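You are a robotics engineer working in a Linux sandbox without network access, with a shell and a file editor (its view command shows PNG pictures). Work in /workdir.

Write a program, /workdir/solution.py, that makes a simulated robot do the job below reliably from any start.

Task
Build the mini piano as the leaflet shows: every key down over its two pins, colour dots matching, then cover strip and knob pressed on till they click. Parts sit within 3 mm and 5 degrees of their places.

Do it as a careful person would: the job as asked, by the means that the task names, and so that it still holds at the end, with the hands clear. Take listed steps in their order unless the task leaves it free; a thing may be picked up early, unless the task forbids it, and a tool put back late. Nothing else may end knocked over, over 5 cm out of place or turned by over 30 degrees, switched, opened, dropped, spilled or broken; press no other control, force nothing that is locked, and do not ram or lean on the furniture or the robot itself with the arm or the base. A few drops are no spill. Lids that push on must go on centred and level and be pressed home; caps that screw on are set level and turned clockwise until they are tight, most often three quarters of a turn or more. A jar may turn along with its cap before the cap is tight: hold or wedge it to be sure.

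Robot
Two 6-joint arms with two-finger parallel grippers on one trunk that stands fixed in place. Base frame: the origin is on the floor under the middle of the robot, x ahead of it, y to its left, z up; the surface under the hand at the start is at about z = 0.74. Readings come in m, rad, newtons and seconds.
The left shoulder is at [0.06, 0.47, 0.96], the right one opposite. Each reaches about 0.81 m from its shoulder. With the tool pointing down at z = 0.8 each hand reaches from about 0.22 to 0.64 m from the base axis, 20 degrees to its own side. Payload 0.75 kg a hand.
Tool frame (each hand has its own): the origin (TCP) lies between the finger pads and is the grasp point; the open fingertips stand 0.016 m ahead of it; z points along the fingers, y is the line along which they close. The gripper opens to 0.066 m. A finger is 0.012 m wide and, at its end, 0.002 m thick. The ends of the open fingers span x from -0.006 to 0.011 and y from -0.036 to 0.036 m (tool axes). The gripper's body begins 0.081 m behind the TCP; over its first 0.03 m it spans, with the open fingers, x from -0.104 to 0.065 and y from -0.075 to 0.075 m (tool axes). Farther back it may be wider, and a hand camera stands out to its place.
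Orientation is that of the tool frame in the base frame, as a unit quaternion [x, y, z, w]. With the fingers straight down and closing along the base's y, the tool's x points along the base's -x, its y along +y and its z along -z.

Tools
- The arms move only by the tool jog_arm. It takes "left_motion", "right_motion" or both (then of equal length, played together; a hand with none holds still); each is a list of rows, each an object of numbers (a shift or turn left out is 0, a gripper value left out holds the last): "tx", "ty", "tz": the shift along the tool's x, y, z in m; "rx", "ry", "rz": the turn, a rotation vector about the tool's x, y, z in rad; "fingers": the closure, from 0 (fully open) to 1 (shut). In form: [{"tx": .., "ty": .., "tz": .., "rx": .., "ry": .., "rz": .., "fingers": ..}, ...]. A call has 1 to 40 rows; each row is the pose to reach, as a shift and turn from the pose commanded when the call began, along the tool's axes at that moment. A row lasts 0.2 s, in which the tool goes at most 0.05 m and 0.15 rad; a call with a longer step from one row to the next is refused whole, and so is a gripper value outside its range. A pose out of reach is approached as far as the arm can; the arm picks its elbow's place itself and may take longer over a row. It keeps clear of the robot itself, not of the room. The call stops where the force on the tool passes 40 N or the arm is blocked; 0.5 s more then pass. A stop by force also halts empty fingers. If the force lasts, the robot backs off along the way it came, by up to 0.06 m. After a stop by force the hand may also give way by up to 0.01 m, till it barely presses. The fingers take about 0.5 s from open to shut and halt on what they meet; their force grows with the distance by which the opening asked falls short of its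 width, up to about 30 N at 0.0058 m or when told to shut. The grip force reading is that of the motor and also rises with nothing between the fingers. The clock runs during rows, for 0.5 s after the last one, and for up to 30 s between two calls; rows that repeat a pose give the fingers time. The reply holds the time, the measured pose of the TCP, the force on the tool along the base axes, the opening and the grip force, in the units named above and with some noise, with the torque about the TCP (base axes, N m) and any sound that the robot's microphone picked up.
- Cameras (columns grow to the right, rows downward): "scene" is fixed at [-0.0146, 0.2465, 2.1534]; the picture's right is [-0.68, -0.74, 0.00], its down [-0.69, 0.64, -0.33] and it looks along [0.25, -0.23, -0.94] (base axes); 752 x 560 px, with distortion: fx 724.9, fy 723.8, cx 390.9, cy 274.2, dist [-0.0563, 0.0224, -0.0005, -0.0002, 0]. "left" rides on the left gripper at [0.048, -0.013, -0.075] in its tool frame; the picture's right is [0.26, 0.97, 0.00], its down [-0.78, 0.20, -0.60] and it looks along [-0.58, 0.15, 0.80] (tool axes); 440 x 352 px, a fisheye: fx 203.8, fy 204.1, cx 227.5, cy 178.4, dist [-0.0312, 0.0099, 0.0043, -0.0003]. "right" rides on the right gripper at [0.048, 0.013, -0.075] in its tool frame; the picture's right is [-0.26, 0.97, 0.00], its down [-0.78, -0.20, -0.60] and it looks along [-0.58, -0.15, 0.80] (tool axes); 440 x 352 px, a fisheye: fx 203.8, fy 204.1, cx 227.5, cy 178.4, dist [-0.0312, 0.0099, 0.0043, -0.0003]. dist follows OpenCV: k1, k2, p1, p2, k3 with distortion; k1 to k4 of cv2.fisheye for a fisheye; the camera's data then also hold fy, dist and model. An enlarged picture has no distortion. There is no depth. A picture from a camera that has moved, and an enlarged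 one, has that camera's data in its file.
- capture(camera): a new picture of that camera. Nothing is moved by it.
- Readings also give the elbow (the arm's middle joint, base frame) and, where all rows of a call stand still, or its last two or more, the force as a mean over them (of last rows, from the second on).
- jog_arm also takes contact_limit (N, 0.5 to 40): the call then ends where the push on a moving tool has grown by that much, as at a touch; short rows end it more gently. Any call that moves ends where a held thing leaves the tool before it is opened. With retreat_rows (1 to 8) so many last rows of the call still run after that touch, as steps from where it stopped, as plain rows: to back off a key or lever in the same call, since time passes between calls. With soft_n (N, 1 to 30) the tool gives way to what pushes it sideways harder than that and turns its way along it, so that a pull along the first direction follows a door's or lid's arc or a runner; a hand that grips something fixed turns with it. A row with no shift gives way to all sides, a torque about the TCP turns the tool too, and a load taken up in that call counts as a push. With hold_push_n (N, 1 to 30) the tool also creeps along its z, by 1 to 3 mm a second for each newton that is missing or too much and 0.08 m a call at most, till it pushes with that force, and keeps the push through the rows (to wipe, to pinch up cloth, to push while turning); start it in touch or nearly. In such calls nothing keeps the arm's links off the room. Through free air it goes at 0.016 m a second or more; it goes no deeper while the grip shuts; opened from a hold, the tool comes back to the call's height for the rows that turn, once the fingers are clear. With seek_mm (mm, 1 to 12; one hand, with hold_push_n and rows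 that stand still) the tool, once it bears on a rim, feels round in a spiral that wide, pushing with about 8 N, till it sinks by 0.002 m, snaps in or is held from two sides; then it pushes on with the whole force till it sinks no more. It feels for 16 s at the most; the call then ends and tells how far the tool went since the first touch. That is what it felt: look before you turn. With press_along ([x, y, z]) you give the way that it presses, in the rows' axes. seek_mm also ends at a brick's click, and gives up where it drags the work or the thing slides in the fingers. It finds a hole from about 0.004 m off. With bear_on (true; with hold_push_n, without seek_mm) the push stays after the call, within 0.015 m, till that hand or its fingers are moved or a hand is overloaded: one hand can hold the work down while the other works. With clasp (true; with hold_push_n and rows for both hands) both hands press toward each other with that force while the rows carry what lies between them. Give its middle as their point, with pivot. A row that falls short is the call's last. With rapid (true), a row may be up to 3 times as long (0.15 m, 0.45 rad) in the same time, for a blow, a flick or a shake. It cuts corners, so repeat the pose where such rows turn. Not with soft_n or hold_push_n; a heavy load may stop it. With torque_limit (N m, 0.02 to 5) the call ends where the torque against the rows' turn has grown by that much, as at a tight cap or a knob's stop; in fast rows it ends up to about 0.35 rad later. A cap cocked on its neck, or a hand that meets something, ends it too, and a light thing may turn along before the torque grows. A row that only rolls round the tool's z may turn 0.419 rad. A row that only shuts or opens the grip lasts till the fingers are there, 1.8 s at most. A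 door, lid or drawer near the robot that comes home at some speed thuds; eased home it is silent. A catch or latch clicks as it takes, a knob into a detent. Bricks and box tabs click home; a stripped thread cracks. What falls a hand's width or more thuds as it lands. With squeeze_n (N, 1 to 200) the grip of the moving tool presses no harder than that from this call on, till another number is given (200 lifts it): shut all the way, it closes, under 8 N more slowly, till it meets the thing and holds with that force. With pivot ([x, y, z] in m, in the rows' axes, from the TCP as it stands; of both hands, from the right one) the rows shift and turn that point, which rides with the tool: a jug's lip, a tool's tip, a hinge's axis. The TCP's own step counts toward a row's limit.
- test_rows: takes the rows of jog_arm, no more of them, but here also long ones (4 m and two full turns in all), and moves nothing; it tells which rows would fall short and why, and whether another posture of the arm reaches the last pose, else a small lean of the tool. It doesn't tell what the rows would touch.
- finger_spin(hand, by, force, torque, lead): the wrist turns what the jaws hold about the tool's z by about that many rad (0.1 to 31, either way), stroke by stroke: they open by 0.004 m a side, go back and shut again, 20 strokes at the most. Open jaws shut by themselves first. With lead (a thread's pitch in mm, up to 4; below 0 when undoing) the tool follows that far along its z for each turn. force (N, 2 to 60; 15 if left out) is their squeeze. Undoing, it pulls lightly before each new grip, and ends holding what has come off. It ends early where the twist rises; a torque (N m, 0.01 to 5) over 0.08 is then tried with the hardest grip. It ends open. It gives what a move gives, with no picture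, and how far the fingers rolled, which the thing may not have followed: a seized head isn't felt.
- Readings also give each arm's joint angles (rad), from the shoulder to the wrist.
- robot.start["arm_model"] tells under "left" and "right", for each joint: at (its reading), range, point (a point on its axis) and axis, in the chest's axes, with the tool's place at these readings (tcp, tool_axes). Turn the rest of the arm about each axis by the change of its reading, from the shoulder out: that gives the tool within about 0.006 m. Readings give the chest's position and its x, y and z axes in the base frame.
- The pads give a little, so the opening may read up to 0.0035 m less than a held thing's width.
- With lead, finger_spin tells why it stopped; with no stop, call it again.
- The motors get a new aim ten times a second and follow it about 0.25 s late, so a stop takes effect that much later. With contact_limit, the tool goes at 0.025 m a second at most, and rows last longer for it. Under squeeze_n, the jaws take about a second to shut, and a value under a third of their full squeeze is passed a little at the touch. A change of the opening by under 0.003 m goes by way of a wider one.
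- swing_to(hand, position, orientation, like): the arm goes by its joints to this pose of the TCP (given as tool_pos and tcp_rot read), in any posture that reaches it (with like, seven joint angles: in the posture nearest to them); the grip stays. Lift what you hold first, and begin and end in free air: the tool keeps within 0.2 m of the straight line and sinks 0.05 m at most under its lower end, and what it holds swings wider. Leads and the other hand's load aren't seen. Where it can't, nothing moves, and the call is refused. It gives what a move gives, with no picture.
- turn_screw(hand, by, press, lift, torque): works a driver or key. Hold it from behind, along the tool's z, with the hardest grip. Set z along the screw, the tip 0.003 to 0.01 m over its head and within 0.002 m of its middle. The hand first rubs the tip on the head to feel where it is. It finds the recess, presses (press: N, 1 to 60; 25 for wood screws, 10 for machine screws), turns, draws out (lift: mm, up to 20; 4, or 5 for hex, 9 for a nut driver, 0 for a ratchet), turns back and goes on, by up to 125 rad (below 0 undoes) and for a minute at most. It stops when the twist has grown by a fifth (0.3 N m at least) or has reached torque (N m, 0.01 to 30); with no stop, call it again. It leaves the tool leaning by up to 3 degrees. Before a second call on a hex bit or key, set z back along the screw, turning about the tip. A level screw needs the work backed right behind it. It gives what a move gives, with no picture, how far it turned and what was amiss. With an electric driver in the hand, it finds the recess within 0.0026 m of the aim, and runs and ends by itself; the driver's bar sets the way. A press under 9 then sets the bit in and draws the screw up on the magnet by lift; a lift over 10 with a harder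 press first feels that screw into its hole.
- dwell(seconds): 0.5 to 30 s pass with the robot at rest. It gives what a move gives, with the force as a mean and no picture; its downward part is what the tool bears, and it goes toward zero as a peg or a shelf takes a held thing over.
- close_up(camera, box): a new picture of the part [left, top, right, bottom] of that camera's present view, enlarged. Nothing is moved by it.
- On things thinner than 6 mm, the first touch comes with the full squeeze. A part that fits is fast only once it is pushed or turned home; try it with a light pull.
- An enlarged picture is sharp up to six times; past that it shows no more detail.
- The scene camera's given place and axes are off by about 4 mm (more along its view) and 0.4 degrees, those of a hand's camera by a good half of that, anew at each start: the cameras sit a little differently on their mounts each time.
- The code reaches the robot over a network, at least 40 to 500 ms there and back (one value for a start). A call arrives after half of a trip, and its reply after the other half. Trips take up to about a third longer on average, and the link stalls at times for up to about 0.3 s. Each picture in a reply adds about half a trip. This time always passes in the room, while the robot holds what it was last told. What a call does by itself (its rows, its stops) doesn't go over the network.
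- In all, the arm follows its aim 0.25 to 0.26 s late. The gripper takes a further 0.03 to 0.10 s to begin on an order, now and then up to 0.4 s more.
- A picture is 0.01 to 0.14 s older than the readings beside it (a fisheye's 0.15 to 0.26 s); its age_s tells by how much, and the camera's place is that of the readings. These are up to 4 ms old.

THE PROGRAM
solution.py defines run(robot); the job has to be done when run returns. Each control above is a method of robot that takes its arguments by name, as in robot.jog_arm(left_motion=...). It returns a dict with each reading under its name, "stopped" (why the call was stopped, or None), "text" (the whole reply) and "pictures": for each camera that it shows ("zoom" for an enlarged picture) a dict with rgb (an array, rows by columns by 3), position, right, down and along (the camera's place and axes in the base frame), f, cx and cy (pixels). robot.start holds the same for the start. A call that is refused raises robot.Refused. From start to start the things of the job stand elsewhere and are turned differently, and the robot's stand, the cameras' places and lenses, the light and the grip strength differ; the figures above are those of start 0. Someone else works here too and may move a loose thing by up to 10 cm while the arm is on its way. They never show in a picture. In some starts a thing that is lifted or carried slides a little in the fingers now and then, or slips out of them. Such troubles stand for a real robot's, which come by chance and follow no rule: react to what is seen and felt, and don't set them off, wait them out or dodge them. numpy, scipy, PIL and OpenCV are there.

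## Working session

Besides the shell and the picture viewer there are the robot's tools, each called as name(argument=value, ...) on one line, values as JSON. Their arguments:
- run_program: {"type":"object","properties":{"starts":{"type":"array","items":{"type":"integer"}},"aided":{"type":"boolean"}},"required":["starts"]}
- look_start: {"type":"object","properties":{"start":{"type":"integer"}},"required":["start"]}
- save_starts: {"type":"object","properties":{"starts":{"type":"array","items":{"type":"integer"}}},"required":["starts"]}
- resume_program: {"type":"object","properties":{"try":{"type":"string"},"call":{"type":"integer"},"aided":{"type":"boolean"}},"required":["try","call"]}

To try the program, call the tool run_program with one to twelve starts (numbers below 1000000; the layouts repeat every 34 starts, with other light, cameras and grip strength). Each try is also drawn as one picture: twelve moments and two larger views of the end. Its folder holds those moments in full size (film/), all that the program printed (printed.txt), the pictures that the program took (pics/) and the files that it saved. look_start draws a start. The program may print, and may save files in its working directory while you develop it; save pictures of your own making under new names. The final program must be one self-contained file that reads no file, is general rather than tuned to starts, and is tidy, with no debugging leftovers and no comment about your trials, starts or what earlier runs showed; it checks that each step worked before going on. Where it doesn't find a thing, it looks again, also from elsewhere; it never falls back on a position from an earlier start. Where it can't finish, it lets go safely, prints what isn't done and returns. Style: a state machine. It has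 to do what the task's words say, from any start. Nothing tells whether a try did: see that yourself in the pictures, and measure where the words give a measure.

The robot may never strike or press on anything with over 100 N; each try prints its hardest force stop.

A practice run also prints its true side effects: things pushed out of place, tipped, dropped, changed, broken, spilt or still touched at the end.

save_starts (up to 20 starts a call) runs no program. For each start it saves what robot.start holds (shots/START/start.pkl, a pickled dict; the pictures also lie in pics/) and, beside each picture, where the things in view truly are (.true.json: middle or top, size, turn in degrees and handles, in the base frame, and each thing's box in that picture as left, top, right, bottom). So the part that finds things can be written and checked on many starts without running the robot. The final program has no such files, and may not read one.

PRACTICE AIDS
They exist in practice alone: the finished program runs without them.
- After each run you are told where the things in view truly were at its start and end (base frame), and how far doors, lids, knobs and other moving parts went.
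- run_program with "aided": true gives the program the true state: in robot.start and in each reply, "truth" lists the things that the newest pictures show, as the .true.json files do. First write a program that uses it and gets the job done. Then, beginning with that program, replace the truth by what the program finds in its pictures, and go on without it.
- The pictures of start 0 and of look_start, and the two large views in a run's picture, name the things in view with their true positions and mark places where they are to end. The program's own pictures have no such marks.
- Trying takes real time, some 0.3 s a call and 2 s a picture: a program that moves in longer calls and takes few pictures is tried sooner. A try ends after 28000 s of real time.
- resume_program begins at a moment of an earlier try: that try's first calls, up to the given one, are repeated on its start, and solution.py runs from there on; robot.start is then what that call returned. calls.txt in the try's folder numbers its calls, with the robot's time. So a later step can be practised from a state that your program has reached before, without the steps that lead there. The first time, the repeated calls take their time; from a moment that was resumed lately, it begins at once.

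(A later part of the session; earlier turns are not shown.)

```bash
cd /workdir && cat src/80_builder.py
```

```text
# ---------------------------------------------------------------- the job

PARKING = {'left': (0.3, 0.48, 1.0), 'right': (0.3, -0.48, 1.0)}
ASIDE = (0.3, -0.2, 1.03)
SQUEEZE = 20
EMPTY_OPENING = 5 * MM
AT_REST = np.array([0.0015, 0.0015, 0.001, 0.005, 0.005, 0.012])
IN_HAND = np.array([0.0006, 0.0004, 0.0004, 0.004, 0.004, 0.005])
SLIDE = np.array([0.012, 0.001, 0.007, 0, 0.32, 0.04])
SEATED = np.array([0.0006, 0.0006, 0.0008, 0.01, 0.008, 0.006])
ASKEW = np.array([0.004, 0.004, 0.011, 0, 0.16, 0.04])
PART_SLACK = (0.003, 0.003, 0.002, 0.03, 0.03, 0.03)
MOST_HANDLINGS, MOST_TROUBLES, MOST_SURVEYS = 9, 30, 3


def squared_up(held, grip):
    """How a part will sit once the fingers have shut on it, and by how much it may be turned from that.

    The pads centre it and turn it square, but a slanted grip may also jam as it is.
    """
    turn_to = lambda tip: np.cross((0, 1, 0), tip[:3, 1] * np.sign(tip[1, 1]))
    tip, slant = inverse(held), turn_to(grip) / 2
    middle = shift(tip[0, 3], grip[1, 3], tip[2, 3])
    return held @ shift(*tip[:3, 3]) @ pose(turn_matrix(turn_to(tip) - slant)) @ inverse(middle), np.abs(slant)


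class Builder:
    """The state machine. Each state returns the next one; Trouble leads to `recover`."""

    def __init__(self, robot):
        self.robot, self.bench = robot, Bench()
        self.arms = [Arm(robot, 'right'), Arm(robot, 'left')]
        self.out = self.arms[::-1]
        self.arm = self.plan = self.part = None
        self.gripped = self.held = self.part_here = self.frame_here = self.seat = None
        self.mapped = False
        self.troubles = self.vain_surveys = 0

    def run(self):
        state = self.survey
        while state is not None:
            try:
                state = state()
            except (Trouble, self.robot.Refused) as trouble:
                print('Trouble in %s: %s' % (state.__name__, trouble))
                self.troubles += 1
                if state == self.finish:
                    break
                state = self.recover if self.troubles < MOST_TROUBLES else self.finish
        undone = [part.name for part in self.bench.missing()]
        print('Not fitted: %s.' % ', '.join(undone) if undone else 'The piano is built.')

    # ---- helpers

    def park(self, but=None):
        for arm in [arm for arm in self.out if arm is not but]:
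            travel(self.bench, arm, hand_down(PARKING[arm.side], np.pi), exact=False, opening=FULL_OPENING)
            self.out.remove(arm)

    def go(self, arm, T, **how):
        """Takes one hand out over the table, with the other parked."""
        self.park(but=arm)
        self.arm, self.out = arm, [arm]
        if self.held is None:
            travel(self.bench, arm, T, opening=FULL_OPENING, **how)
        else:
            travel(self.bench, arm, T, self.part, self.held, **how)

    def scene_survey(self):
        view = View(self.robot.capture(camera='scene')['pictures']['scene'])
        enlarge = lambda box: View(self.robot.close_up(camera='scene', box=box)['pictures']['zoom'])
        covers = [planes @ view.T for arm in self.arms for planes in arm.link_solids()]
        return Survey(self.bench, view, view.T, covers, enlarge)

    def hand_survey(self, arm, view=None):
        return Survey(self.bench, view or arm.look(), arm.camera(), arm.finger_solids())

    def looks(self):
        """Surveys of the table from one place after another."""
        bench, right = self.bench, self.arms[0]
        self.park()
        yield self.scene_survey()
        self.go(right, hand_down(ASIDE, np.pi), exact=False)
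        yield self.scene_survey()
        if bench.frame is None:
            yield self.hand_survey(right)
            return
        points = bench.frame[:3, 3] + grid([-0.15, 0.07], [-0.4, -0.2, 0, 0.2, 0.4], [0])
        points[:, 0] = np.maximum(points[:, 0], BASE_PLATE_X + 0.09)
        seen = cv2.blur(bench.seen.astype(np.float32), (80, 80))[cells(*points.T[:2])]
        for point in points[np.lexsort((points[:, 1], (seen + 0.25).round()))]:
            arm = self.arms[int(point[1] > bench.frame[1, 3] + 0.1)]
            self.calibrate(arm)
            T, cost = viewpoints(bench, arm, point, 0.28)
            if np.isfinite(cost.min()):
                self.go(arm, T[np.argmin(cost + np.abs(wrap(yaw_of(T) - yaw_of(arm.tip()))) / 4)])
                yield self.hand_survey(arm)

    def calibrate(self, arm):
        """Finds the arm's errors from four unlike views of the frame."""
        if arm.calibrated:
            return
        bench, good, tips_found = self.bench, 0, False
        T, cost = viewpoints(bench, arm, apply(bench.frame, FRAME_MIDDLE), 0.21)
        postures = np.nan_to_num(arm.solve(T))
        cost += np.abs(postures[:, 5]) / 4
        for _ in range(6):
            best = cost.argmin()
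            self.go(arm, T[best])
            view = arm.look()
            tips_found = tips_found or arm.find_fingertips(view)
            guess = inverse(arm.camera()) @ bench.frame
            fit = search(view, bench.piano(), guess, (0, 0, 0, 0.17, 0.17, 0.14), [0.02] * 3 + [0.1] * 3,
                         arm.finger_solids(), inverse(guess)[:3, 3], (8, 5, 3, 2, 2))
            if fit.share > 0.55:
                arm.calibrate(fit, bench.frame)
                good += 1
            if good == 4:
                break
            cost += 2.5 * np.exp(-(((postures - postures[best])[:, 3:] / (0.6, 0.8, 1.3)) ** 2).sum(1))
        if good < 2:
            bench.frame = None
            raise Trouble('the %s hand does not see the frame' % arm.side)
        arm.calibrated = True

    def sight(self, view, span):
        """Fits the part at rest, within `span` of where it was last seen."""
        arm, to_camera = self.arm, inverse(self.arm.camera())
        covers = arm.finger_solids() + self.bench.empty_frame.solids_at(to_camera @ self.bench.frame)
        ranges = span * np.array([1, 1, 0.4, 0, 0, 0 if isinstance(self.part, Knob) else 7])
        return search(view, self.part.shape, to_camera @ self.part_here, ranges, AT_REST + ranges / 2, covers)

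    def follow_part(self):
        fit = self.sight(self.arm.look(), 0)
        if fit.share < 0.4:
            raise Trouble('the %s is not under the hand' % self.part.name)
        self.part_here = self.arm.camera() @ fit.T

    def follow_load(self, view, play=np.zeros(6)):
        """Measures how the part sits in the fingers: as when it was gripped, unless it has plainly slid."""
        arm, shape = self.arm, self.part.shape
        if arm.opening < EMPTY_OPENING:
            raise Trouble('the %s is not in the fingers' % self.part.name)
        guess, covers, tip = inverse(arm.mount) @ self.gripped, arm.finger_solids(), inverse(self.gripped)[:3, 3]
        fit = search(view, shape, guess, play, IN_HAND + play / 2, covers, tip)
        slid = search(view, shape, guess, SLIDE, IN_HAND + SLIDE / 2.5, covers, tip)
        if refutes(view, shape, slid, fit, covers):
            print('The %s has slid in the fingers.' % self.part.name)
            fit, self.gripped = slid, arm.mount @ slid.T
        if fit.share < 0.35:
            raise Trouble('the %s is not to be seen in the fingers' % self.part.name)
        self.held = arm.mount @ fit.T
        return fit

    def follow_frame(self, view, covers, span=0.0, without=None):
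        arm = self.arm
        fit = search(view, self.bench.piano(without), inverse(arm.camera()) @ self.frame_here,
                     (span, span, span / 3, 0, 0, 4 * span), [0.002 + span / 4] * 3 + [0.01 + span] * 3,
                     arm.finger_solids() + covers)
        if fit.share > 0.45:
            self.frame_here = arm.camera() @ fit.T
        return fit

    def hole_errors(self, seat, span=0.0):
        """Where the held part's holes stand from their places, along the frame's axes."""
        view = self.arm.look()
        covers = self.part.shape.solids_at(self.follow_load(view).T)
        if all(self.follow_frame(view, covers, wide).share <= 0.45 for wide in (span, span + 0.012)):
            return None
        return apply(inverse(self.frame_here) @ self.arm.tip() @ self.held - seat, self.part.holes)

    def let_go(self):
        arm = self.arm
        arm.set_fingers(min(FULL_OPENING, arm.opening + 6 * MM))
        self.held = None
        arm.move_joints(arm.raised(arm.q, 0.035), pace=0.008, exact=False, free=False)
        arm.move_joints(arm.raised(arm.q, 0.025), opening=FULL_OPENING)

    # ---- states

    def survey(self):
        """Looks until the frame and all loose parts are found."""
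        bench = self.bench
        for look in self.looks():
            if bench.frame is not None or look.find_frame():
                if not self.mapped:
                    look.map_surroundings()
                    self.mapped = True
                look.find_parts()
                if not bench.unfound():
                    return self.choose
        bench.false_spots.clear()
        self.vain_surveys += 1
        return self.choose

    def choose(self):
        """Picks the next part, the arm and the grip."""
        bench = self.bench
        if not bench.missing():
            return self.finish
        parts = [part for part in bench.due() if part.pose is not None and part.handlings < MOST_HANDLINGS]
        parts.sort(key=lambda part: part is not self.part)
        self.plan = next_plan(bench, self.arms, parts) if bench.frame is not None else None
        if self.plan is None:
            for part in bench.due():
                part.pose = None
            self.vain_surveys += bool(parts)
            return self.survey if self.vain_surveys < MOST_SURVEYS else self.finish
        if not self.plan.arm.calibrated:
            self.calibrate(self.plan.arm)
            return self.choose
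        self.part = self.plan.part
        self.part.pose = self.plan.source
        self.part.handlings += 1
        print('%s: %s arm, %s' % (self.part.name, self.plan.arm.side, self.plan.way))
        return self.approach

    def approach(self):
        """Hovers over the part and makes sure that it is there."""
        arm, part, bench = self.plan.arm, self.part, self.bench
        self.go(arm, shift(z=HOVER) @ part.pose @ self.plan.grip)
        self.part_here, view = part.pose, arm.look()
        fit = self.sight(view, 0.016)
        if fit.share < 0.55:
            spot, part.pose = apply(part.pose, part.middle), None
            self.hand_survey(arm, view).find_parts()
            if part.pose is not None:
                return self.choose
            bench.false_spots.append(spot)
            return self.survey
        off = twist_between(part.pose @ shift(*part.middle), arm.camera() @ fit.T @ shift(*part.middle))
        if np.hypot(*off[:2]) > 0.012 or abs(off[5]) > 0.1:
            part.pose = level(arm.camera() @ fit.T)
            return self.choose
        arm.calibrate(fit, part.pose, PART_SLACK)
        self.part_here = arm.camera() @ fit.T
        return self.drag if self.plan.way == 'drag' else self.grasp

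    def grasp(self):
        """Comes down on the part, grips it and lifts it."""
        arm, part, plan = self.arm, self.part, self.plan
        arm.move(shift(z=part.height - plan.grip[2, 3] + 0.012) @ self.part_here @ plan.grip, opening=plan.opening)
        self.follow_part()
        for _ in range(3):
            arm.move(self.part_here @ plan.grip, pace=0.006, free=False)
            self.follow_part()
            off = (inverse(self.part_here) @ arm.tip() - plan.grip)[:3, 3]
            if np.all(np.abs(off) < (3 * MM, 2.5 * MM, 1.3 * MM)):
                break
        if off[2] > 3.5 * MM:
            raise Trouble('the fingers do not get down round the %s' % part.name)
        held = inverse(arm.tip()) @ self.part_here
        arm.set_fingers(0, squeeze_n=SQUEEZE)
        if arm.opening < EMPTY_OPENING:
            raise Trouble('the fingers missed the %s' % part.name)
        self.held, slant = squared_up(held, plan.grip)
        self.gripped = self.held
        outward = BASE_PLATE_X + 0.015 - apply(part.pose, part.corners)[:, 0].min()
        if outward > 0:
            arm.move(shift(z=6 * MM) @ arm.tip(), pace=0.006, exact=False, free=False)
            arm.move(shift(x=outward) @ arm.tip(), pace=0.008, free=False)
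        arm.move_joints(arm.raised(arm.q, HOVER), pace=0.012)
        self.bench.bare |= grown(footprint(apply(part.pose, part.corners)), 0.015) * (self.bench.fixed == 0) > 0
        self.follow_load(arm.look(), np.r_[np.array([1, 1.5, 1]) * MM + 0.006 * slant.sum(), slant])
        self.gripped = self.held
        return self.line_up if plan.way == 'seat' else self.set_down

    def drag(self):
        """Slides the part along the table under the fingertips."""
        arm, part, plan = self.arm, self.part, self.plan
        start = self.part_here @ plan.grip
        arm.move(shift(z=0.012) @ start)
        self.follow_part()
        start, end = self.part_here @ plan.grip, plan.goal @ inverse(part.pose) @ self.part_here @ plan.grip
        arm.move(shift(z=-5 * MM) @ start, pace=0.004, free=False)
        steps = int(np.linalg.norm(end[:3, 3] - start[:3, 3]) / 0.04) + 1
        for step in range(1, steps + 1):
            arm.move(shift(z=-5 * MM) @ nudge(start, twist_between(start, end) * step / steps), pace=0.005, free=False)
        arm.move_joints(arm.raised(arm.q, HOVER), pace=0.012)
        part.pose = plan.goal
        return self.check_spot

    def can_reach(self, goal):
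        T = goal @ inverse(self.held)
        return np.all(self.arm.allows(self.arm.solve(np.array([T, shift(z=HOVER) @ T])), 0.3))

    def set_down(self):
        """Puts the held part on a free spot of the table."""
        arm, part, bench = self.arm, self.part, self.bench
        grips = np.array([(inverse(self.held), arm.opening + 8 * MM, 0)], GRIP)
        goal = self.plan.goal
        if self.plan.way != 'relay' or np.isinf(grip_costs(arm, part, goal, grips, bench.heights(part))[0][0]):
            plan = cheapest(Relay(bench, self.arms, part).plans(arm, grips, arm.tip()[None], 0))
            goal = plan.goal if plan else level(part.pose)
        self.go(arm, shift(z=HOVER) @ goal @ inverse(self.held))
        self.follow_load(arm.look())
        arm.move(shift(z=0.012) @ goal @ inverse(self.held), pace=0.015)
        arm.move(shift(z=-2 * MM) @ goal @ inverse(self.held), pace=0.005, free=False)
        part.pose = level(arm.tip() @ self.held)
        self.let_go()
        return self.check_spot

    def check_spot(self):
        """Notes where a part has come to lie."""
        self.part_here = self.part.pose
        fit = self.sight(self.arm.look(), 0.012)
        self.part.pose = level(self.arm.camera() @ fit.T) if fit.share > 0.55 else None
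        return self.survey if self.part.pose is None else self.choose

    def line_up(self):
        """Brings the held part over its seat, and finds the frame there."""
        arm, part, bench = self.arm, self.part, self.bench
        seats = [turn for turn in part.seat @ part.turns if self.can_reach(bench.frame @ turn)]
        if not seats:
            return self.set_down
        self.seat = min(seats, key=lambda seat: abs(wrap(yaw_of(bench.frame @ seat) - yaw_of(self.plan.goal))))
        self.frame_here = bench.frame
        self.go(arm, shift(z=HOVER) @ bench.frame @ self.seat @ inverse(self.held))
        if self.hole_errors(self.seat, 0.008) is None:
            return self.find_frame_again
        off = twist_between(bench.frame @ shift(*FRAME_MIDDLE), self.frame_here @ shift(*FRAME_MIDDLE))
        if np.hypot(*off[:2]) > 8 * MM or abs(off[5]) > 0.04:
            bench.frame = level(self.frame_here)
        return self.lower

    def find_frame_again(self):
        """Draws the load back and looks for the frame from above."""
        arm = self.arm
        self.troubles += 1
        arm.move_joints(arm.raised(arm.q, 0.04), exact=False)
        for aside in (0.3, 0.3):
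            arm.move_joints(arm.q + (aside * np.sign(arm.shoulder[1, 3]), 0, 0, 0, 0, 0), exact=False)
            if self.scene_survey().find_frame():
                return self.line_up if self.troubles < MOST_TROUBLES else self.set_down
        return self.set_down

    def lower(self):
        """Lowers the part over its pins, lining it up at each stage."""
        arm, part = self.arm, self.part
        for attempt in range(3):
            for stage, height in enumerate(part.stages):
                fingertips = apply(inverse(self.held), rectangle(-0.005, 0.005, -part.width / 2, part.width / 2, 0))
                height = max(height, part.guard + 1 * MM - fingertips[:, 2].min())
                for _ in range(4 if stage == 0 else 2):
                    arm.trim(self.frame_here @ shift(z=height) @ self.seat @ inverse(self.held),
                             apply(self.held, part.holes), pace=0.005 if stage else 0.012, free=stage == 0)
                    errors = self.hole_errors(self.seat)
                    if errors is None:
                        raise Trouble('the frame is not to be seen under the %s' % part.name)
                    aside, stuck = np.abs(errors[:, :2]).max(), errors[:, 2].max() - height > 4 * MM
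                    if aside < (1.2 if stage else 0.8) * MM or stage and (stuck or stage == len(part.stages) - 1):
                        break
                if aside > 2.2 * MM or stage and stuck:
                    break
            else:
                return self.press if part.clicks else self.release
        raise Trouble('the %s does not go over its pins' % part.name)

    def press(self):
        """Presses the part on, a little more each time, till it clicks."""
        arm, part = self.arm, self.part
        T = self.frame_here @ self.seat @ inverse(self.held)
        arm.clicked = False
        for depth in (1, 3, 5, 7, 9, 12):
            arm.move(shift(z=-depth * MM) @ T, pace=0.004, free=False)
            if arm.clicked:
                arm.move(T, pace=0.004, free=False)
                return self.release
        raise Trouble('the %s does not click' % part.name)

    def release(self):
        self.let_go()
        return self.check_seat

    def check_seat(self):
        """Sees whether the part is down on its seat."""
        arm, part, bench = self.arm, self.part, self.bench
        view = arm.look()
        frame = self.follow_frame(view, part.shape.solids_at(inverse(arm.camera()) @ self.frame_here @ self.seat), 0.004)
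        covers = arm.finger_solids() + bench.piano().solids_at(frame.T)
        fit = search(view, part.shape, frame.T @ self.seat, np.zeros(6), SEATED, covers)
        askew = search(view, part.shape, frame.T @ self.seat @ shift(z=0.009), ASKEW, SEATED + ASKEW / 1.5, covers)
        if refutes(view, part.shape, askew, fit, covers):
            fit = askew
        errors = apply(inverse(frame.T) @ fit.T - self.seat, part.holes)
        if fit.share > 0.4 and np.abs(errors).max() < 3 * MM:
            part.placed, self.vain_surveys = True, 0
            return self.choose
        print('The %s is not down on its seat.' % part.name)
        part.pose = bench.frame @ inverse(frame.T) @ fit.T if fit.share > 0.4 else None
        return self.survey if part.pose is None else self.choose

    def recover(self):
        """Rises clear, then puts down what is still held, or takes stock anew."""
        arm = self.arm
        if arm is None or arm not in self.out:
            return self.survey
        if self.held is not None and arm.opening > EMPTY_OPENING:
            arm.move_joints(arm.raised(arm.q, np.clip(TABLE_Z + 0.12 - arm.tip()[2, 3], 0.01, 0.06)), pace=0.01, free=False)
            self.part.distrust(self.plan.grip)
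            return self.set_down
        self.let_go()
        if self.part is not None and not self.part.placed:
            self.part.pose = None
        return self.survey

    def finish(self):
        """Lets go of anything still held, on the table, and takes the hands clear."""
        if self.held is not None:
            goal = level(self.part.pose) @ inverse(self.held)
            self.go(self.arm, shift(z=HOVER) @ goal)
            self.arm.move(goal, pace=0.006, free=False)
            self.let_go()
        self.park()


def run(robot):
    Builder(robot).run()
```

```bash
cd /workdir && cat src/10_math.py src/20_camera.py src/30_shapes.py src/35_parts.py
```

```text
"""Builds the mini piano: black keys, white keys, cover strip, knob.

The scene camera finds the parts. The hand cameras measure them, and the frame,
by fitting outline models. Lengths are in metres and angles in radians.
"""
from itertools import islice

import cv2
import numpy as np
from scipy.spatial import ConvexHull
from scipy.spatial.transform import Rotation

MM = 0.001
TABLE_Z = 0.74
UP = np.array([0.0, 0.0, 1.0])


# ---------------------------------------------------------------- poses

def unit(v):
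    return v / (np.linalg.norm(v, axis=-1, keepdims=True) + 1e-12)


def wrap(angle):
    return (angle + np.pi) % (2 * np.pi) - np.pi


def grid(*axes):
    return np.stack(np.meshgrid(*axes, indexing='ij'), -1).reshape(-1, len(axes))


def turn_matrix(vector):
    return cv2.Rodrigues(np.array(vector, float))[0]


def turn_vector(matrix):
    skew = (matrix - matrix.T)[[2, 0, 1], [1, 2, 0]] / 2
    if np.trace(matrix) > 2.9999:
        return skew
    return cv2.Rodrigues(np.ascontiguousarray(matrix))[0].ravel()


def about(axis, angle):
    """Rotation matrices about a coordinate axis, for one angle or many."""
    angle = np.asarray(angle, float)
    i, j = (axis + 1) % 3, (axis + 2) % 3
    R = np.zeros(angle.shape + (3, 3))
    R[..., axis, axis] = 1
    R[..., i, i] = R[..., j, j] = np.cos(angle)
    R[..., j, i] = np.sin(angle)
    R[..., i, j] = -R[..., j, i]
    return R


def pose(R, position=(0, 0, 0)):
    T = np.zeros(np.broadcast_shapes(np.shape(R)[:-2], np.shape(position)[:-1]) + (4, 4))
    T[..., :3, :3], T[..., :3, 3], T[..., 3, 3] = R, position, 1
    return T


def shift(x=0.0, y=0.0, z=0.0):
    return pose(np.eye(3), (x, y, z))


def upright(x, y, yaw, z=TABLE_Z):
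    return pose(about(2, yaw), np.stack(np.broadcast_arrays(x, y, z), -1))


def hand_down(position, yaw, lean=0.0):
    """Fingers down with the camera toward `yaw`; `lean` swings the tips that way."""
    return pose(about(2, yaw) @ about(1, -lean) @ about(0, np.pi), position)


def inverse(T):
    R = np.swapaxes(T[..., :3, :3], -1, -2)
    return pose(R, -(R @ T[..., :3, 3:])[..., 0])


def apply(T, points):
    return np.asarray(points, float) @ np.swapaxes(T[..., :3, :3], -1, -2) + (
        T[:3, 3] if T.ndim == 2 else T[..., None, :3, 3])


def nudge(T, twist):
    return T @ pose(turn_matrix(twist[3:]), twist[:3])


def twist_between(A, B):
    """Shift and turn from A to B, along A's axes."""
    D = inverse(A) @ B
    return np.r_[D[:3, 3], turn_vector(D[:3, :3])]


def yaw_of(T):
    return np.arctan2(T[..., 1, 0], T[..., 0, 0])


def tilt_of(T):
    return np.arccos(np.clip(T[2, 2], -1, 1))


class Trouble(Exception):
    """A step did not work out."""
# ---------------------------------------------------------------- pictures

class View:
    """A picture with its lens; `T` is the camera's pose as the robot gives it."""

    def __init__(self, picture):
        self.rgb = np.asarray(picture['rgb'])
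        self.size = np.array(self.rgb.shape[1::-1])
        self.f = np.array([picture['f'], picture.get('fy', picture['f'])])
        self.centre = np.array([picture['cx'], picture['cy']]) - 0.5
        self.lens, self.dist = picture.get('model'), picture.get('dist')
        U, _, V = np.linalg.svd(np.c_[picture['right'], picture['down'], picture['along']])
        self.T = pose(U @ V, picture['position'])
        self.smooth = cv2.GaussianBlur(self.rgb.astype(np.float32), (0, 0), 0.7)
        blurred = cv2.GaussianBlur(self.smooth, (0, 0), 1.3)
        self.evened = blurred / (blurred.max(2, keepdims=True) / 2 + 40)

    def pixels(self, points):
        """Where points, given in the camera's axes, lie in the picture."""
        xy, z, k = points[..., :2], points[..., 2:], self.dist
        if self.lens == 'fisheye':
            r = np.linalg.norm(xy, axis=-1, keepdims=True) + 1e-12
            angle = np.arctan2(r, z)
            return self.centre + self.f * xy / r * angle * np.polyval([*k[3::-1], 1], angle ** 2)
        xy = xy / np.maximum(z, 1e-4)
        if self.dist is not None:
            r2 = (xy ** 2).sum(-1, keepdims=True)
            p = np.array([k[3], k[2]])
            xy = xy * (np.polyval([k[4], k[1], k[0], 1], r2) + 2 * (xy @ p)[..., None]) + p * r2
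        return self.centre + self.f * xy

    def shows(self, uv, margin=3):
        inside = np.all((uv > margin) & (uv < self.size - 1 - margin), -1)
        if self.lens == 'fisheye':
            inside &= np.linalg.norm(uv - self.centre, axis=-1) < 1.06 * self.f[0] - margin
        return inside


def sample(image, uv):
    uv = uv.astype(np.float32)
    return cv2.remap(image, uv[..., 0], uv[..., 1], cv2.INTER_LINEAR, borderMode=cv2.BORDER_REPLICATE)
# ---------------------------------------------------------------- outline models

EDGE = np.dtype([('point', float, 3), ('along', float, 3), ('face', float, 3), ('beyond', float, 3),
                 ('colour', float, 3), ('radius', float), ('least', float), ('noise', float),
                 ('trust', float)])
BRIGHT = np.ones(3) / 3
RED = np.array([1.0, -0.7, -0.3])
FELT = np.array([-1.6, 2.0, -0.4])
STEEL = np.array([1.0, -0.2, 0.3])
ANY = np.zeros(3)


class Shape:
    """Edge points and convex solids of a thing. Its methods take millimetres.

    An edge runs anticlockwise round its face. It is used where that face looks at the camera,
    by a cosine of `least`, and the face beyond it does not. `colour` weighs the change of red,
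    green and blue from outside to inside (ANY takes every change); `radius` rounds the edge.
    `noise` is the error, in pixels, to be expected where an edge is found.
    """

    def __init__(self, noise=0.6):
        self.edges, self.solids, self.noise = np.zeros(0, EDGE), [], noise

    def add(self, points, along, colour, face=0, beyond=0, radius=0, least=0.25):
        new = np.zeros(len(points), EDGE)
        values = points * MM, along, face, beyond, colour, radius * MM, least, self.noise, 1
        for name, value in zip(EDGE.names, values):
            new[name] = value
        self.edges = np.concatenate([self.edges, new])

    def line(self, a, b, colour, step=5, **kind):
        a, b = np.array(a, float), np.array(b, float)
        count = max(2, round(np.linalg.norm(b - a) / step))
        self.add(a + (b - a) * (np.arange(count)[:, None] + 0.5) / count, unit(b - a), colour, **kind)

    def top(self, corners, colour, step):
        for a, b in zip(corners, np.roll(corners, -1, 0)):
            if np.linalg.norm(b - a) > 3:
                self.line(a, b, colour, step, face=UP)

    def ring(self, centre, radius, colour, count):
        R = about(2, np.arange(count) * 2 * np.pi / count)
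        self.add(centre + radius * R[..., 0], R[..., 1], colour, face=UP)

    def rod(self, x, y, low, high, radius, colour, step=3):
        self.line((x, y, low), (x, y, high), colour, step, radius=radius)
        self.line((x, y, high), (x, y, low), colour, step, radius=radius)

    def solid(self, corners):
        self.solids.append(np.unique(ConvexHull(np.array(corners) * MM).equations.round(7), axis=0))

    def block(self, low, high, colour, step=5, floor=True, **kind):
        """The silhouette and solid between two level outlines."""
        faces = [high] + [[low[i - 1], low[i], high[i], high[i - 1]] for i in range(len(low))]
        normals = {}
        for face in faces + [low[::-1]] * floor:
            normal = unit(np.cross(face, np.roll(face, -1, 0)).sum(0).astype(float))
            normals.update({(face[i - 1], face[i]): normal for i in range(len(face))})
        for (a, b), normal in normals.items():
            if (b, a) in normals:
                self.line(a, b, colour, step, face=normal, beyond=normals[b, a], **kind)
        self.solid(low + high)

    def join(self, other, T, trust=1.0):
        """A new shape: this one, and another at pose T."""
        edges = other.edges.copy()
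        edges['point'] = apply(T, edges['point'])
        for name in ('along', 'face', 'beyond'):
            edges[name] = edges[name] @ T[:3, :3].T
        edges['trust'] *= trust
        both = Shape()
        both.edges = np.concatenate([self.edges, edges])
        both.solids = self.solids + other.solids_at(T)
        return both

    def solids_at(self, T):
        back = inverse(T)
        return [planes @ back for planes in self.solids]


def rectangle(x0, x1, y0, y1, z):
    return [(x0, y0, z), (x1, y0, z), (x1, y1, z), (x0, y1, z)]


def box(x0, x1, y0, y1, z0, z1):
    return rectangle(x0, x1, y0, y1, z0), rectangle(x0, x1, y0, y1, z1)


# The frame's axes: x from the key fronts to the rear pins (x = 0), y toward the knob, z from the table.
DOTS = {'red': (180, 55, 50), 'orange': (225, 128, 52), 'yellow': (225, 190, 48), 'green': (68, 140, 68),
        'teal': (58, 152, 152), 'blue': (58, 75, 155), 'purple': (130, 65, 148), 'pink': (210, 112, 138)}
KEY_WHITE = np.array([232, 226, 212])
HUES = unit(np.array([np.subtract(rgb, np.mean(rgb)) for rgb in DOTS.values()]))
HEAD_Y = 82.25 - 23.5 * np.arange(8)
SLOT_WIDTH = np.array([70.5 / 5] * 5 + [94 / 7] * 7 + [23.5])
SLOT_Y = 94 - np.cumsum(SLOT_WIDTH) + SLOT_WIDTH / 2
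WHITE_SLOTS, BLACK_SLOTS = [0, 2, 4, 5, 7, 9, 11, 12], [1, 3, 6, 8, 10]
RAIL_Z, CHEEK_Z, KEY_HEIGHT, KEY_GAP = 19.6, 46.0, 16.0, 1.2
STUDS, SHAFT = [(4, 104), (4, -104)], (-89, 119)
COVER_LIP = 9.0


def frame_shape():
    shape = Shape()
    for y, hue in zip(HEAD_Y, HUES):
        for side in (1, -1):
            x, edge = -130.8 + side * 4.5, y + side * 8
            shape.line((x, y - side * 5.5, 25.3), (x, y + side * 5.5, 25.3), hue, 3, face=UP)
            shape.line((-130.8 + side * 2.5, edge, 25.3), (-130.8 - side * 2.5, edge, 25.3), hue, 2, face=UP)
    for x in (0, -65, -103):
        for side in (1, -1):
            shape.line((x + side * 8.9, -side * 90, RAIL_Z), (x + side * 8.9, side * 90, RAIL_Z),
                       FELT, 9, face=UP, beyond=(side, 0, 0))
    for y0, y1 in ((95.8, 141.9), (-111.8, -95.8)):
        shape.block(*box(-134.2, 21.2, y0 + 2.7, y1 - 2.7, 15, CHEEK_Z - 2.7), RED, 6, False, radius=2.7)
        shape.solid(sum(box(-136.4, 23.4, y0 + 0.5, y1 - 0.5, 0, CHEEK_Z - 0.5), []))
    for x, side in ((24, 1), (15.1, -1)):
        shape.line((x, -side * 92, 35.5), (x, side * 92, 35.5), RED, 8, face=UP, beyond=(side, 0, 0))
    shape.solid(sum(box(15.1, 24, -96, 96, 0, 35.5), []))
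    shape.solid(sum(box(-135.8, -125.8, -96, 96, 0, 25.1), []))
    for y in SLOT_Y:
        shape.rod(0, y, RAIL_Z + 2, RAIL_Z + 12, 1.93, STEEL)
    for x, y in [(-65, y) for y in SLOT_Y[BLACK_SLOTS]] + [(-103, y) for y in HEAD_Y]:
        shape.rod(x, y, RAIL_Z + 1, RAIL_Z + 4, 1.93, STEEL)
    for x, y in STUDS + [SHAFT]:
        shape.rod(x, y, CHEEK_Z + 1, CHEEK_Z + 6, 2.95, -RED, 1.7)
    return shape


def head_offset(index):
    return HEAD_Y[index] - SLOT_Y[WHITE_SLOTS[index]]


def white_shape(index):
    """A white key; its origin lies under the rear hole."""
    shape, middle = Shape(0.9), head_offset(index)
    tail, head = (SLOT_WIDTH[WHITE_SLOTS[index]] - KEY_GAP) / 2, (23.5 - KEY_GAP) / 2
    corners = np.array([(-123, middle - head), (-83.1, middle - head), (-83.1, -tail), (12, -tail),
                        (12, tail), (-83.1, tail), (-83.1, middle + head), (-123, middle + head)])
    shape.top(np.c_[corners, [KEY_HEIGHT] * 8], BRIGHT, 4)
    shape.ring((-109, middle, KEY_HEIGHT), 8, HUES[index] - BRIGHT / 2, 20)
    shape.ring((0, 0, KEY_HEIGHT), 2.55, -BRIGHT, 8)
    shape.solid(sum(box(-123, -83.1, middle - head, middle + head, 0, KEY_HEIGHT), []))
    shape.solid(sum(box(-83.1, 12, -tail, tail, 0, KEY_HEIGHT), []))
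    return shape


def black_shape():
    """A black key; its origin lies under the rear hole. Its gloss may be darker or brighter than the ground."""
    shape, cap = Shape(1.8), rectangle(-77, -20.4, -4.95, 4.95, 27)
    shape.block(*box(-82, 12, -6, 6, 0, KEY_HEIGHT), ANY, 3, least=0.03)
    shape.block(rectangle(-82, -20.4, -6, 6, KEY_HEIGHT), cap, ANY, 3, False, least=0.03)
    shape.top(cap, ANY, 4)
    shape.top(rectangle(-30, 12, -6, 6, KEY_HEIGHT), ANY, 3)
    shape.ring((0, 0, KEY_HEIGHT), 2.7, -BRIGHT, 12)
    return shape


def cover_shape():
    shape = Shape(1.2)
    shape.top(rectangle(-112, 112, -21, 21, 18), ANY, 3.5)
    for side in (1, -1):
        shape.line((-90 * side, 21 * side, 0), (90 * side, 21 * side, 0), RED, 8, face=(0, side, 0))
        shape.ring((104 * side, 0, 18), 3.3, -BRIGHT, 14)
    shape.solid(sum(box(-112, 112, -21, 21, COVER_LIP, 18), []))
    shape.solid(sum(box(-94, 94, -21, 21, 0, COVER_LIP), []))
    return shape


def knob_shape():
    shape = Shape(1.0)
    shape.ring((0, 0, 18), 7.9, BRIGHT, 32)
    shape.rod(0, 0, 2, 14, 10.8, -BRIGHT, 1.5)
    shape.solid([(10.3 * np.cos(a), 10.3 * np.sin(a), z) for a in np.arange(8) * np.pi / 4 for z in (0, 17)])
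    return shape


def fingertip_shape(opening):
    """The fingertips' silhouettes, as the hand's own camera sees them."""
    shape, half = Shape(), opening / 2 / MM
    for side in (1, -1):
        for ends in (((-12, half + 1.9, -20), (-5.2, half, 0)), ((-5.2, half, 0), (5.2, half, 0)),
                     ((5.2, half + 0.8, 0), (9.2, half + 10.2, -20))):
            shape.line(*(np.array(ends) * (1, side, 1))[::-side], -BRIGHT, 1.2)
    return shape


def finger_shape(opening):
    """Solids that hold the fingers."""
    shape, half = Shape(), opening / 2 / MM
    for side in (1, -1):
        for sections in (((-5.7, 5.7, -0.2, 1.8, 0.3), (-19, 14, 2, 20, -38)),
                         ((-18, 13, 2, 20, -36), (-24, 22, 4.5, 28, -49), (-38, 25, 7, 40, -68),
                          (-38, 25, 9, 60, -90))):
            shape.solid([(x, side * (half + y), z) for section in sections for x, y, z in rectangle(*section)])
    return shape
# ---------------------------------------------------------------- parts

GRIP = np.dtype([('tip', float, (4, 4)), ('opening', float), ('cost', float)])
FINGER_PLAY = 12.0
KEY_LEANS = [-0.42, -0.28, -0.12, 0.12, 0.28, 0.42]
WIDE_LEANS = [-0.95, -0.8, -0.68, -0.55] + KEY_LEANS + [0.55, 0.68]
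SLANTS = grid([-0.42, -0.28, -0.14, 0, 0.14, 0.28, 0.42], [-0.45, -0.25, 0, 0.25, 0.45])


def place_mm(x, y, z):
    return shift(x * MM, y * MM, z * MM)


def grips_along(places, y, width, top, leans, floor=9.0, slants=((0, 0),)):
    """Grips across a part that lies along x, in millimetres, with the fingertips down to `floor`.

    A slant rolls the hand about the part's length and skews it about the upright, to reach farther.
    """
    x, yaw, lean, slant = grid(places, (0, np.pi), leans, np.arange(len(slants))).T
    roll, skew = np.array(slants, float)[slant.astype(int)].T
    opening = width + FINGER_PLAY + 12 * np.abs(skew) + 1.5 * (top - floor - 4) * np.abs(roll)
    z = floor + 5.2 * np.abs(lean) + (opening / 2 - 4) * np.abs(roll)
    grips = np.zeros(len(x), GRIP)
    grips['tip'] = pose(about(2, skew) @ about(0, roll), np.c_[x, np.full_like(x, y), z] * MM) @ hand_down(
        (0, 0, 0), yaw, lean)
    grips['opening'] = opening * MM
    grips['cost'] = 2 * lean ** 2 + 5 * np.abs(roll) + 5 * np.abs(skew)
    return grips


class Part:
    """A loose part.

    `seat` is its place in the frame, `holes` what must meet the pins, `turns` its symmetry.
    `grips` serve to fit it, `spare_grips` only to move it on the table.
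    `stages` are the heights over its seat at which it is lined up on the way down,
    and `guard` is the height under which its neighbours leave no room for the fingertips.
    """

    turns = np.eye(4)[None]
    clicks = False
    guard = 0.0

    def __init__(self, name, step, shape, seat, holes, bounds, grips, spare_grips):
        self.name, self.step, self.shape, self.seat = name, step, shape, seat
        self.holes = np.array(holes, float) * MM
        self.corners = np.array(sum(box(*bounds), [])) * MM
        self.middle = self.corners.mean(0)
        self.length, self.width, self.height = np.ptp(self.corners, axis=0)
        self.grips, self.spare_grips = grips, np.concatenate(spare_grips)
        self.spare_grips['cost'] += 12 * np.abs(self.spare_grips['tip'][:, 0, 3] - self.middle[0])
        self.pose, self.placed, self.handlings = None, False, 0

    def distrust(self, tip):
        """Makes grips like a failed one dearer."""
        for grips in (self.grips, self.spare_grips):
            grips['cost'] += 1.5 * np.exp(-(((grips['tip'] - tip)[:, :3] / (0.4, 0.4, 0.4, 0.03)) ** 2).sum((1, 2)))


class BlackKey(Part):
    stages = np.array([27, 13, 2]) * MM

    def __init__(self, slot):
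        super().__init__('black key', 0, black_shape(), place_mm(0, SLOT_Y[slot], RAIL_Z),
                         [(0, 0, 0), (-65, 0, 0)], (-82, 12, -6, 6, 0, 27),
                         grips_along([-45], 0, 12, 27, KEY_LEANS),
                         [grips_along([-74, -60, -45, -28], 0, 12, 27, WIDE_LEANS, 6, SLANTS),
                          grips_along([-10, 4], 0, 12, 16, WIDE_LEANS, 4, SLANTS)])


class WhiteKey(Part):
    stages = np.array([31, 18.5, 9]) * MM

    def __init__(self, index):
        y, head, tail = head_offset(index), 23.5 - KEY_GAP, SLOT_WIDTH[WHITE_SLOTS[index]] - KEY_GAP
        super().__init__(list(DOTS)[index] + ' key', 1 if index < 3 else 2, white_shape(index),
                         place_mm(0, SLOT_Y[WHITE_SLOTS[index]], RAIL_Z), [(0, 0, 0), (-103, y, 0)],
                         (-123, 12, y - head / 2, y + head / 2, 0, KEY_HEIGHT),
                         grips_along([-94], y, head, 16, KEY_LEANS),
                         [grips_along([-114, -94], y, head, 16, WIDE_LEANS, 4, SLANTS),
                          grips_along([-62, -42, -20, 3], 0, tail, 16, WIDE_LEANS, 4, SLANTS)])
        self.index = index
        self.guard = (CHEEK_Z - RAIL_Z if index in (0, 7) else KEY_HEIGHT) * MM


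class Cover(Part):
    stages = np.array([22, 13, 5]) * MM
    turns = pose(about(2, [0, np.pi]))
    clicks = True

    def __init__(self):
        super().__init__('cover strip', 3, cover_shape(),
                         place_mm(STUDS[0][0], 0, CHEEK_Z - COVER_LIP) @ pose(about(2, np.pi / 2)),
                         [(y, 0, COVER_LIP) for _, y in STUDS], (-112, 112, -21, 21, 0, 18),
                         grips_along([0], 0, 42, 18, [-0.3, -0.15, 0, 0.15, 0.3], 9.5),
                         [grips_along([-60, -30, 0, 30, 60], 0, 42, 18, WIDE_LEANS, 4, grid([-0.2, 0, 0.2], [0]))])


class Knob(Part):
    stages = np.array([22, 14, 6]) * MM
    turns = pose(about(2, np.arange(16) * np.pi / 8))
    clicks = True

    def __init__(self):
        super().__init__('knob', 4, knob_shape(), place_mm(*SHAFT, CHEEK_Z), [(0, 0, 0)], (-11, 11, -11, 11, 0, 18),
                         grips_along([0], 0, 22, 18, KEY_LEANS + [0], 8),
                         [grips_along([0], 0, 22, 18, WIDE_LEANS, 5)])


def make_parts():
    """The parts in the leaflet's order."""
    return [BlackKey(slot) for slot in BLACK_SLOTS] + [WhiteKey(i) for i in range(8)] + [Cover(), Knob()]
```

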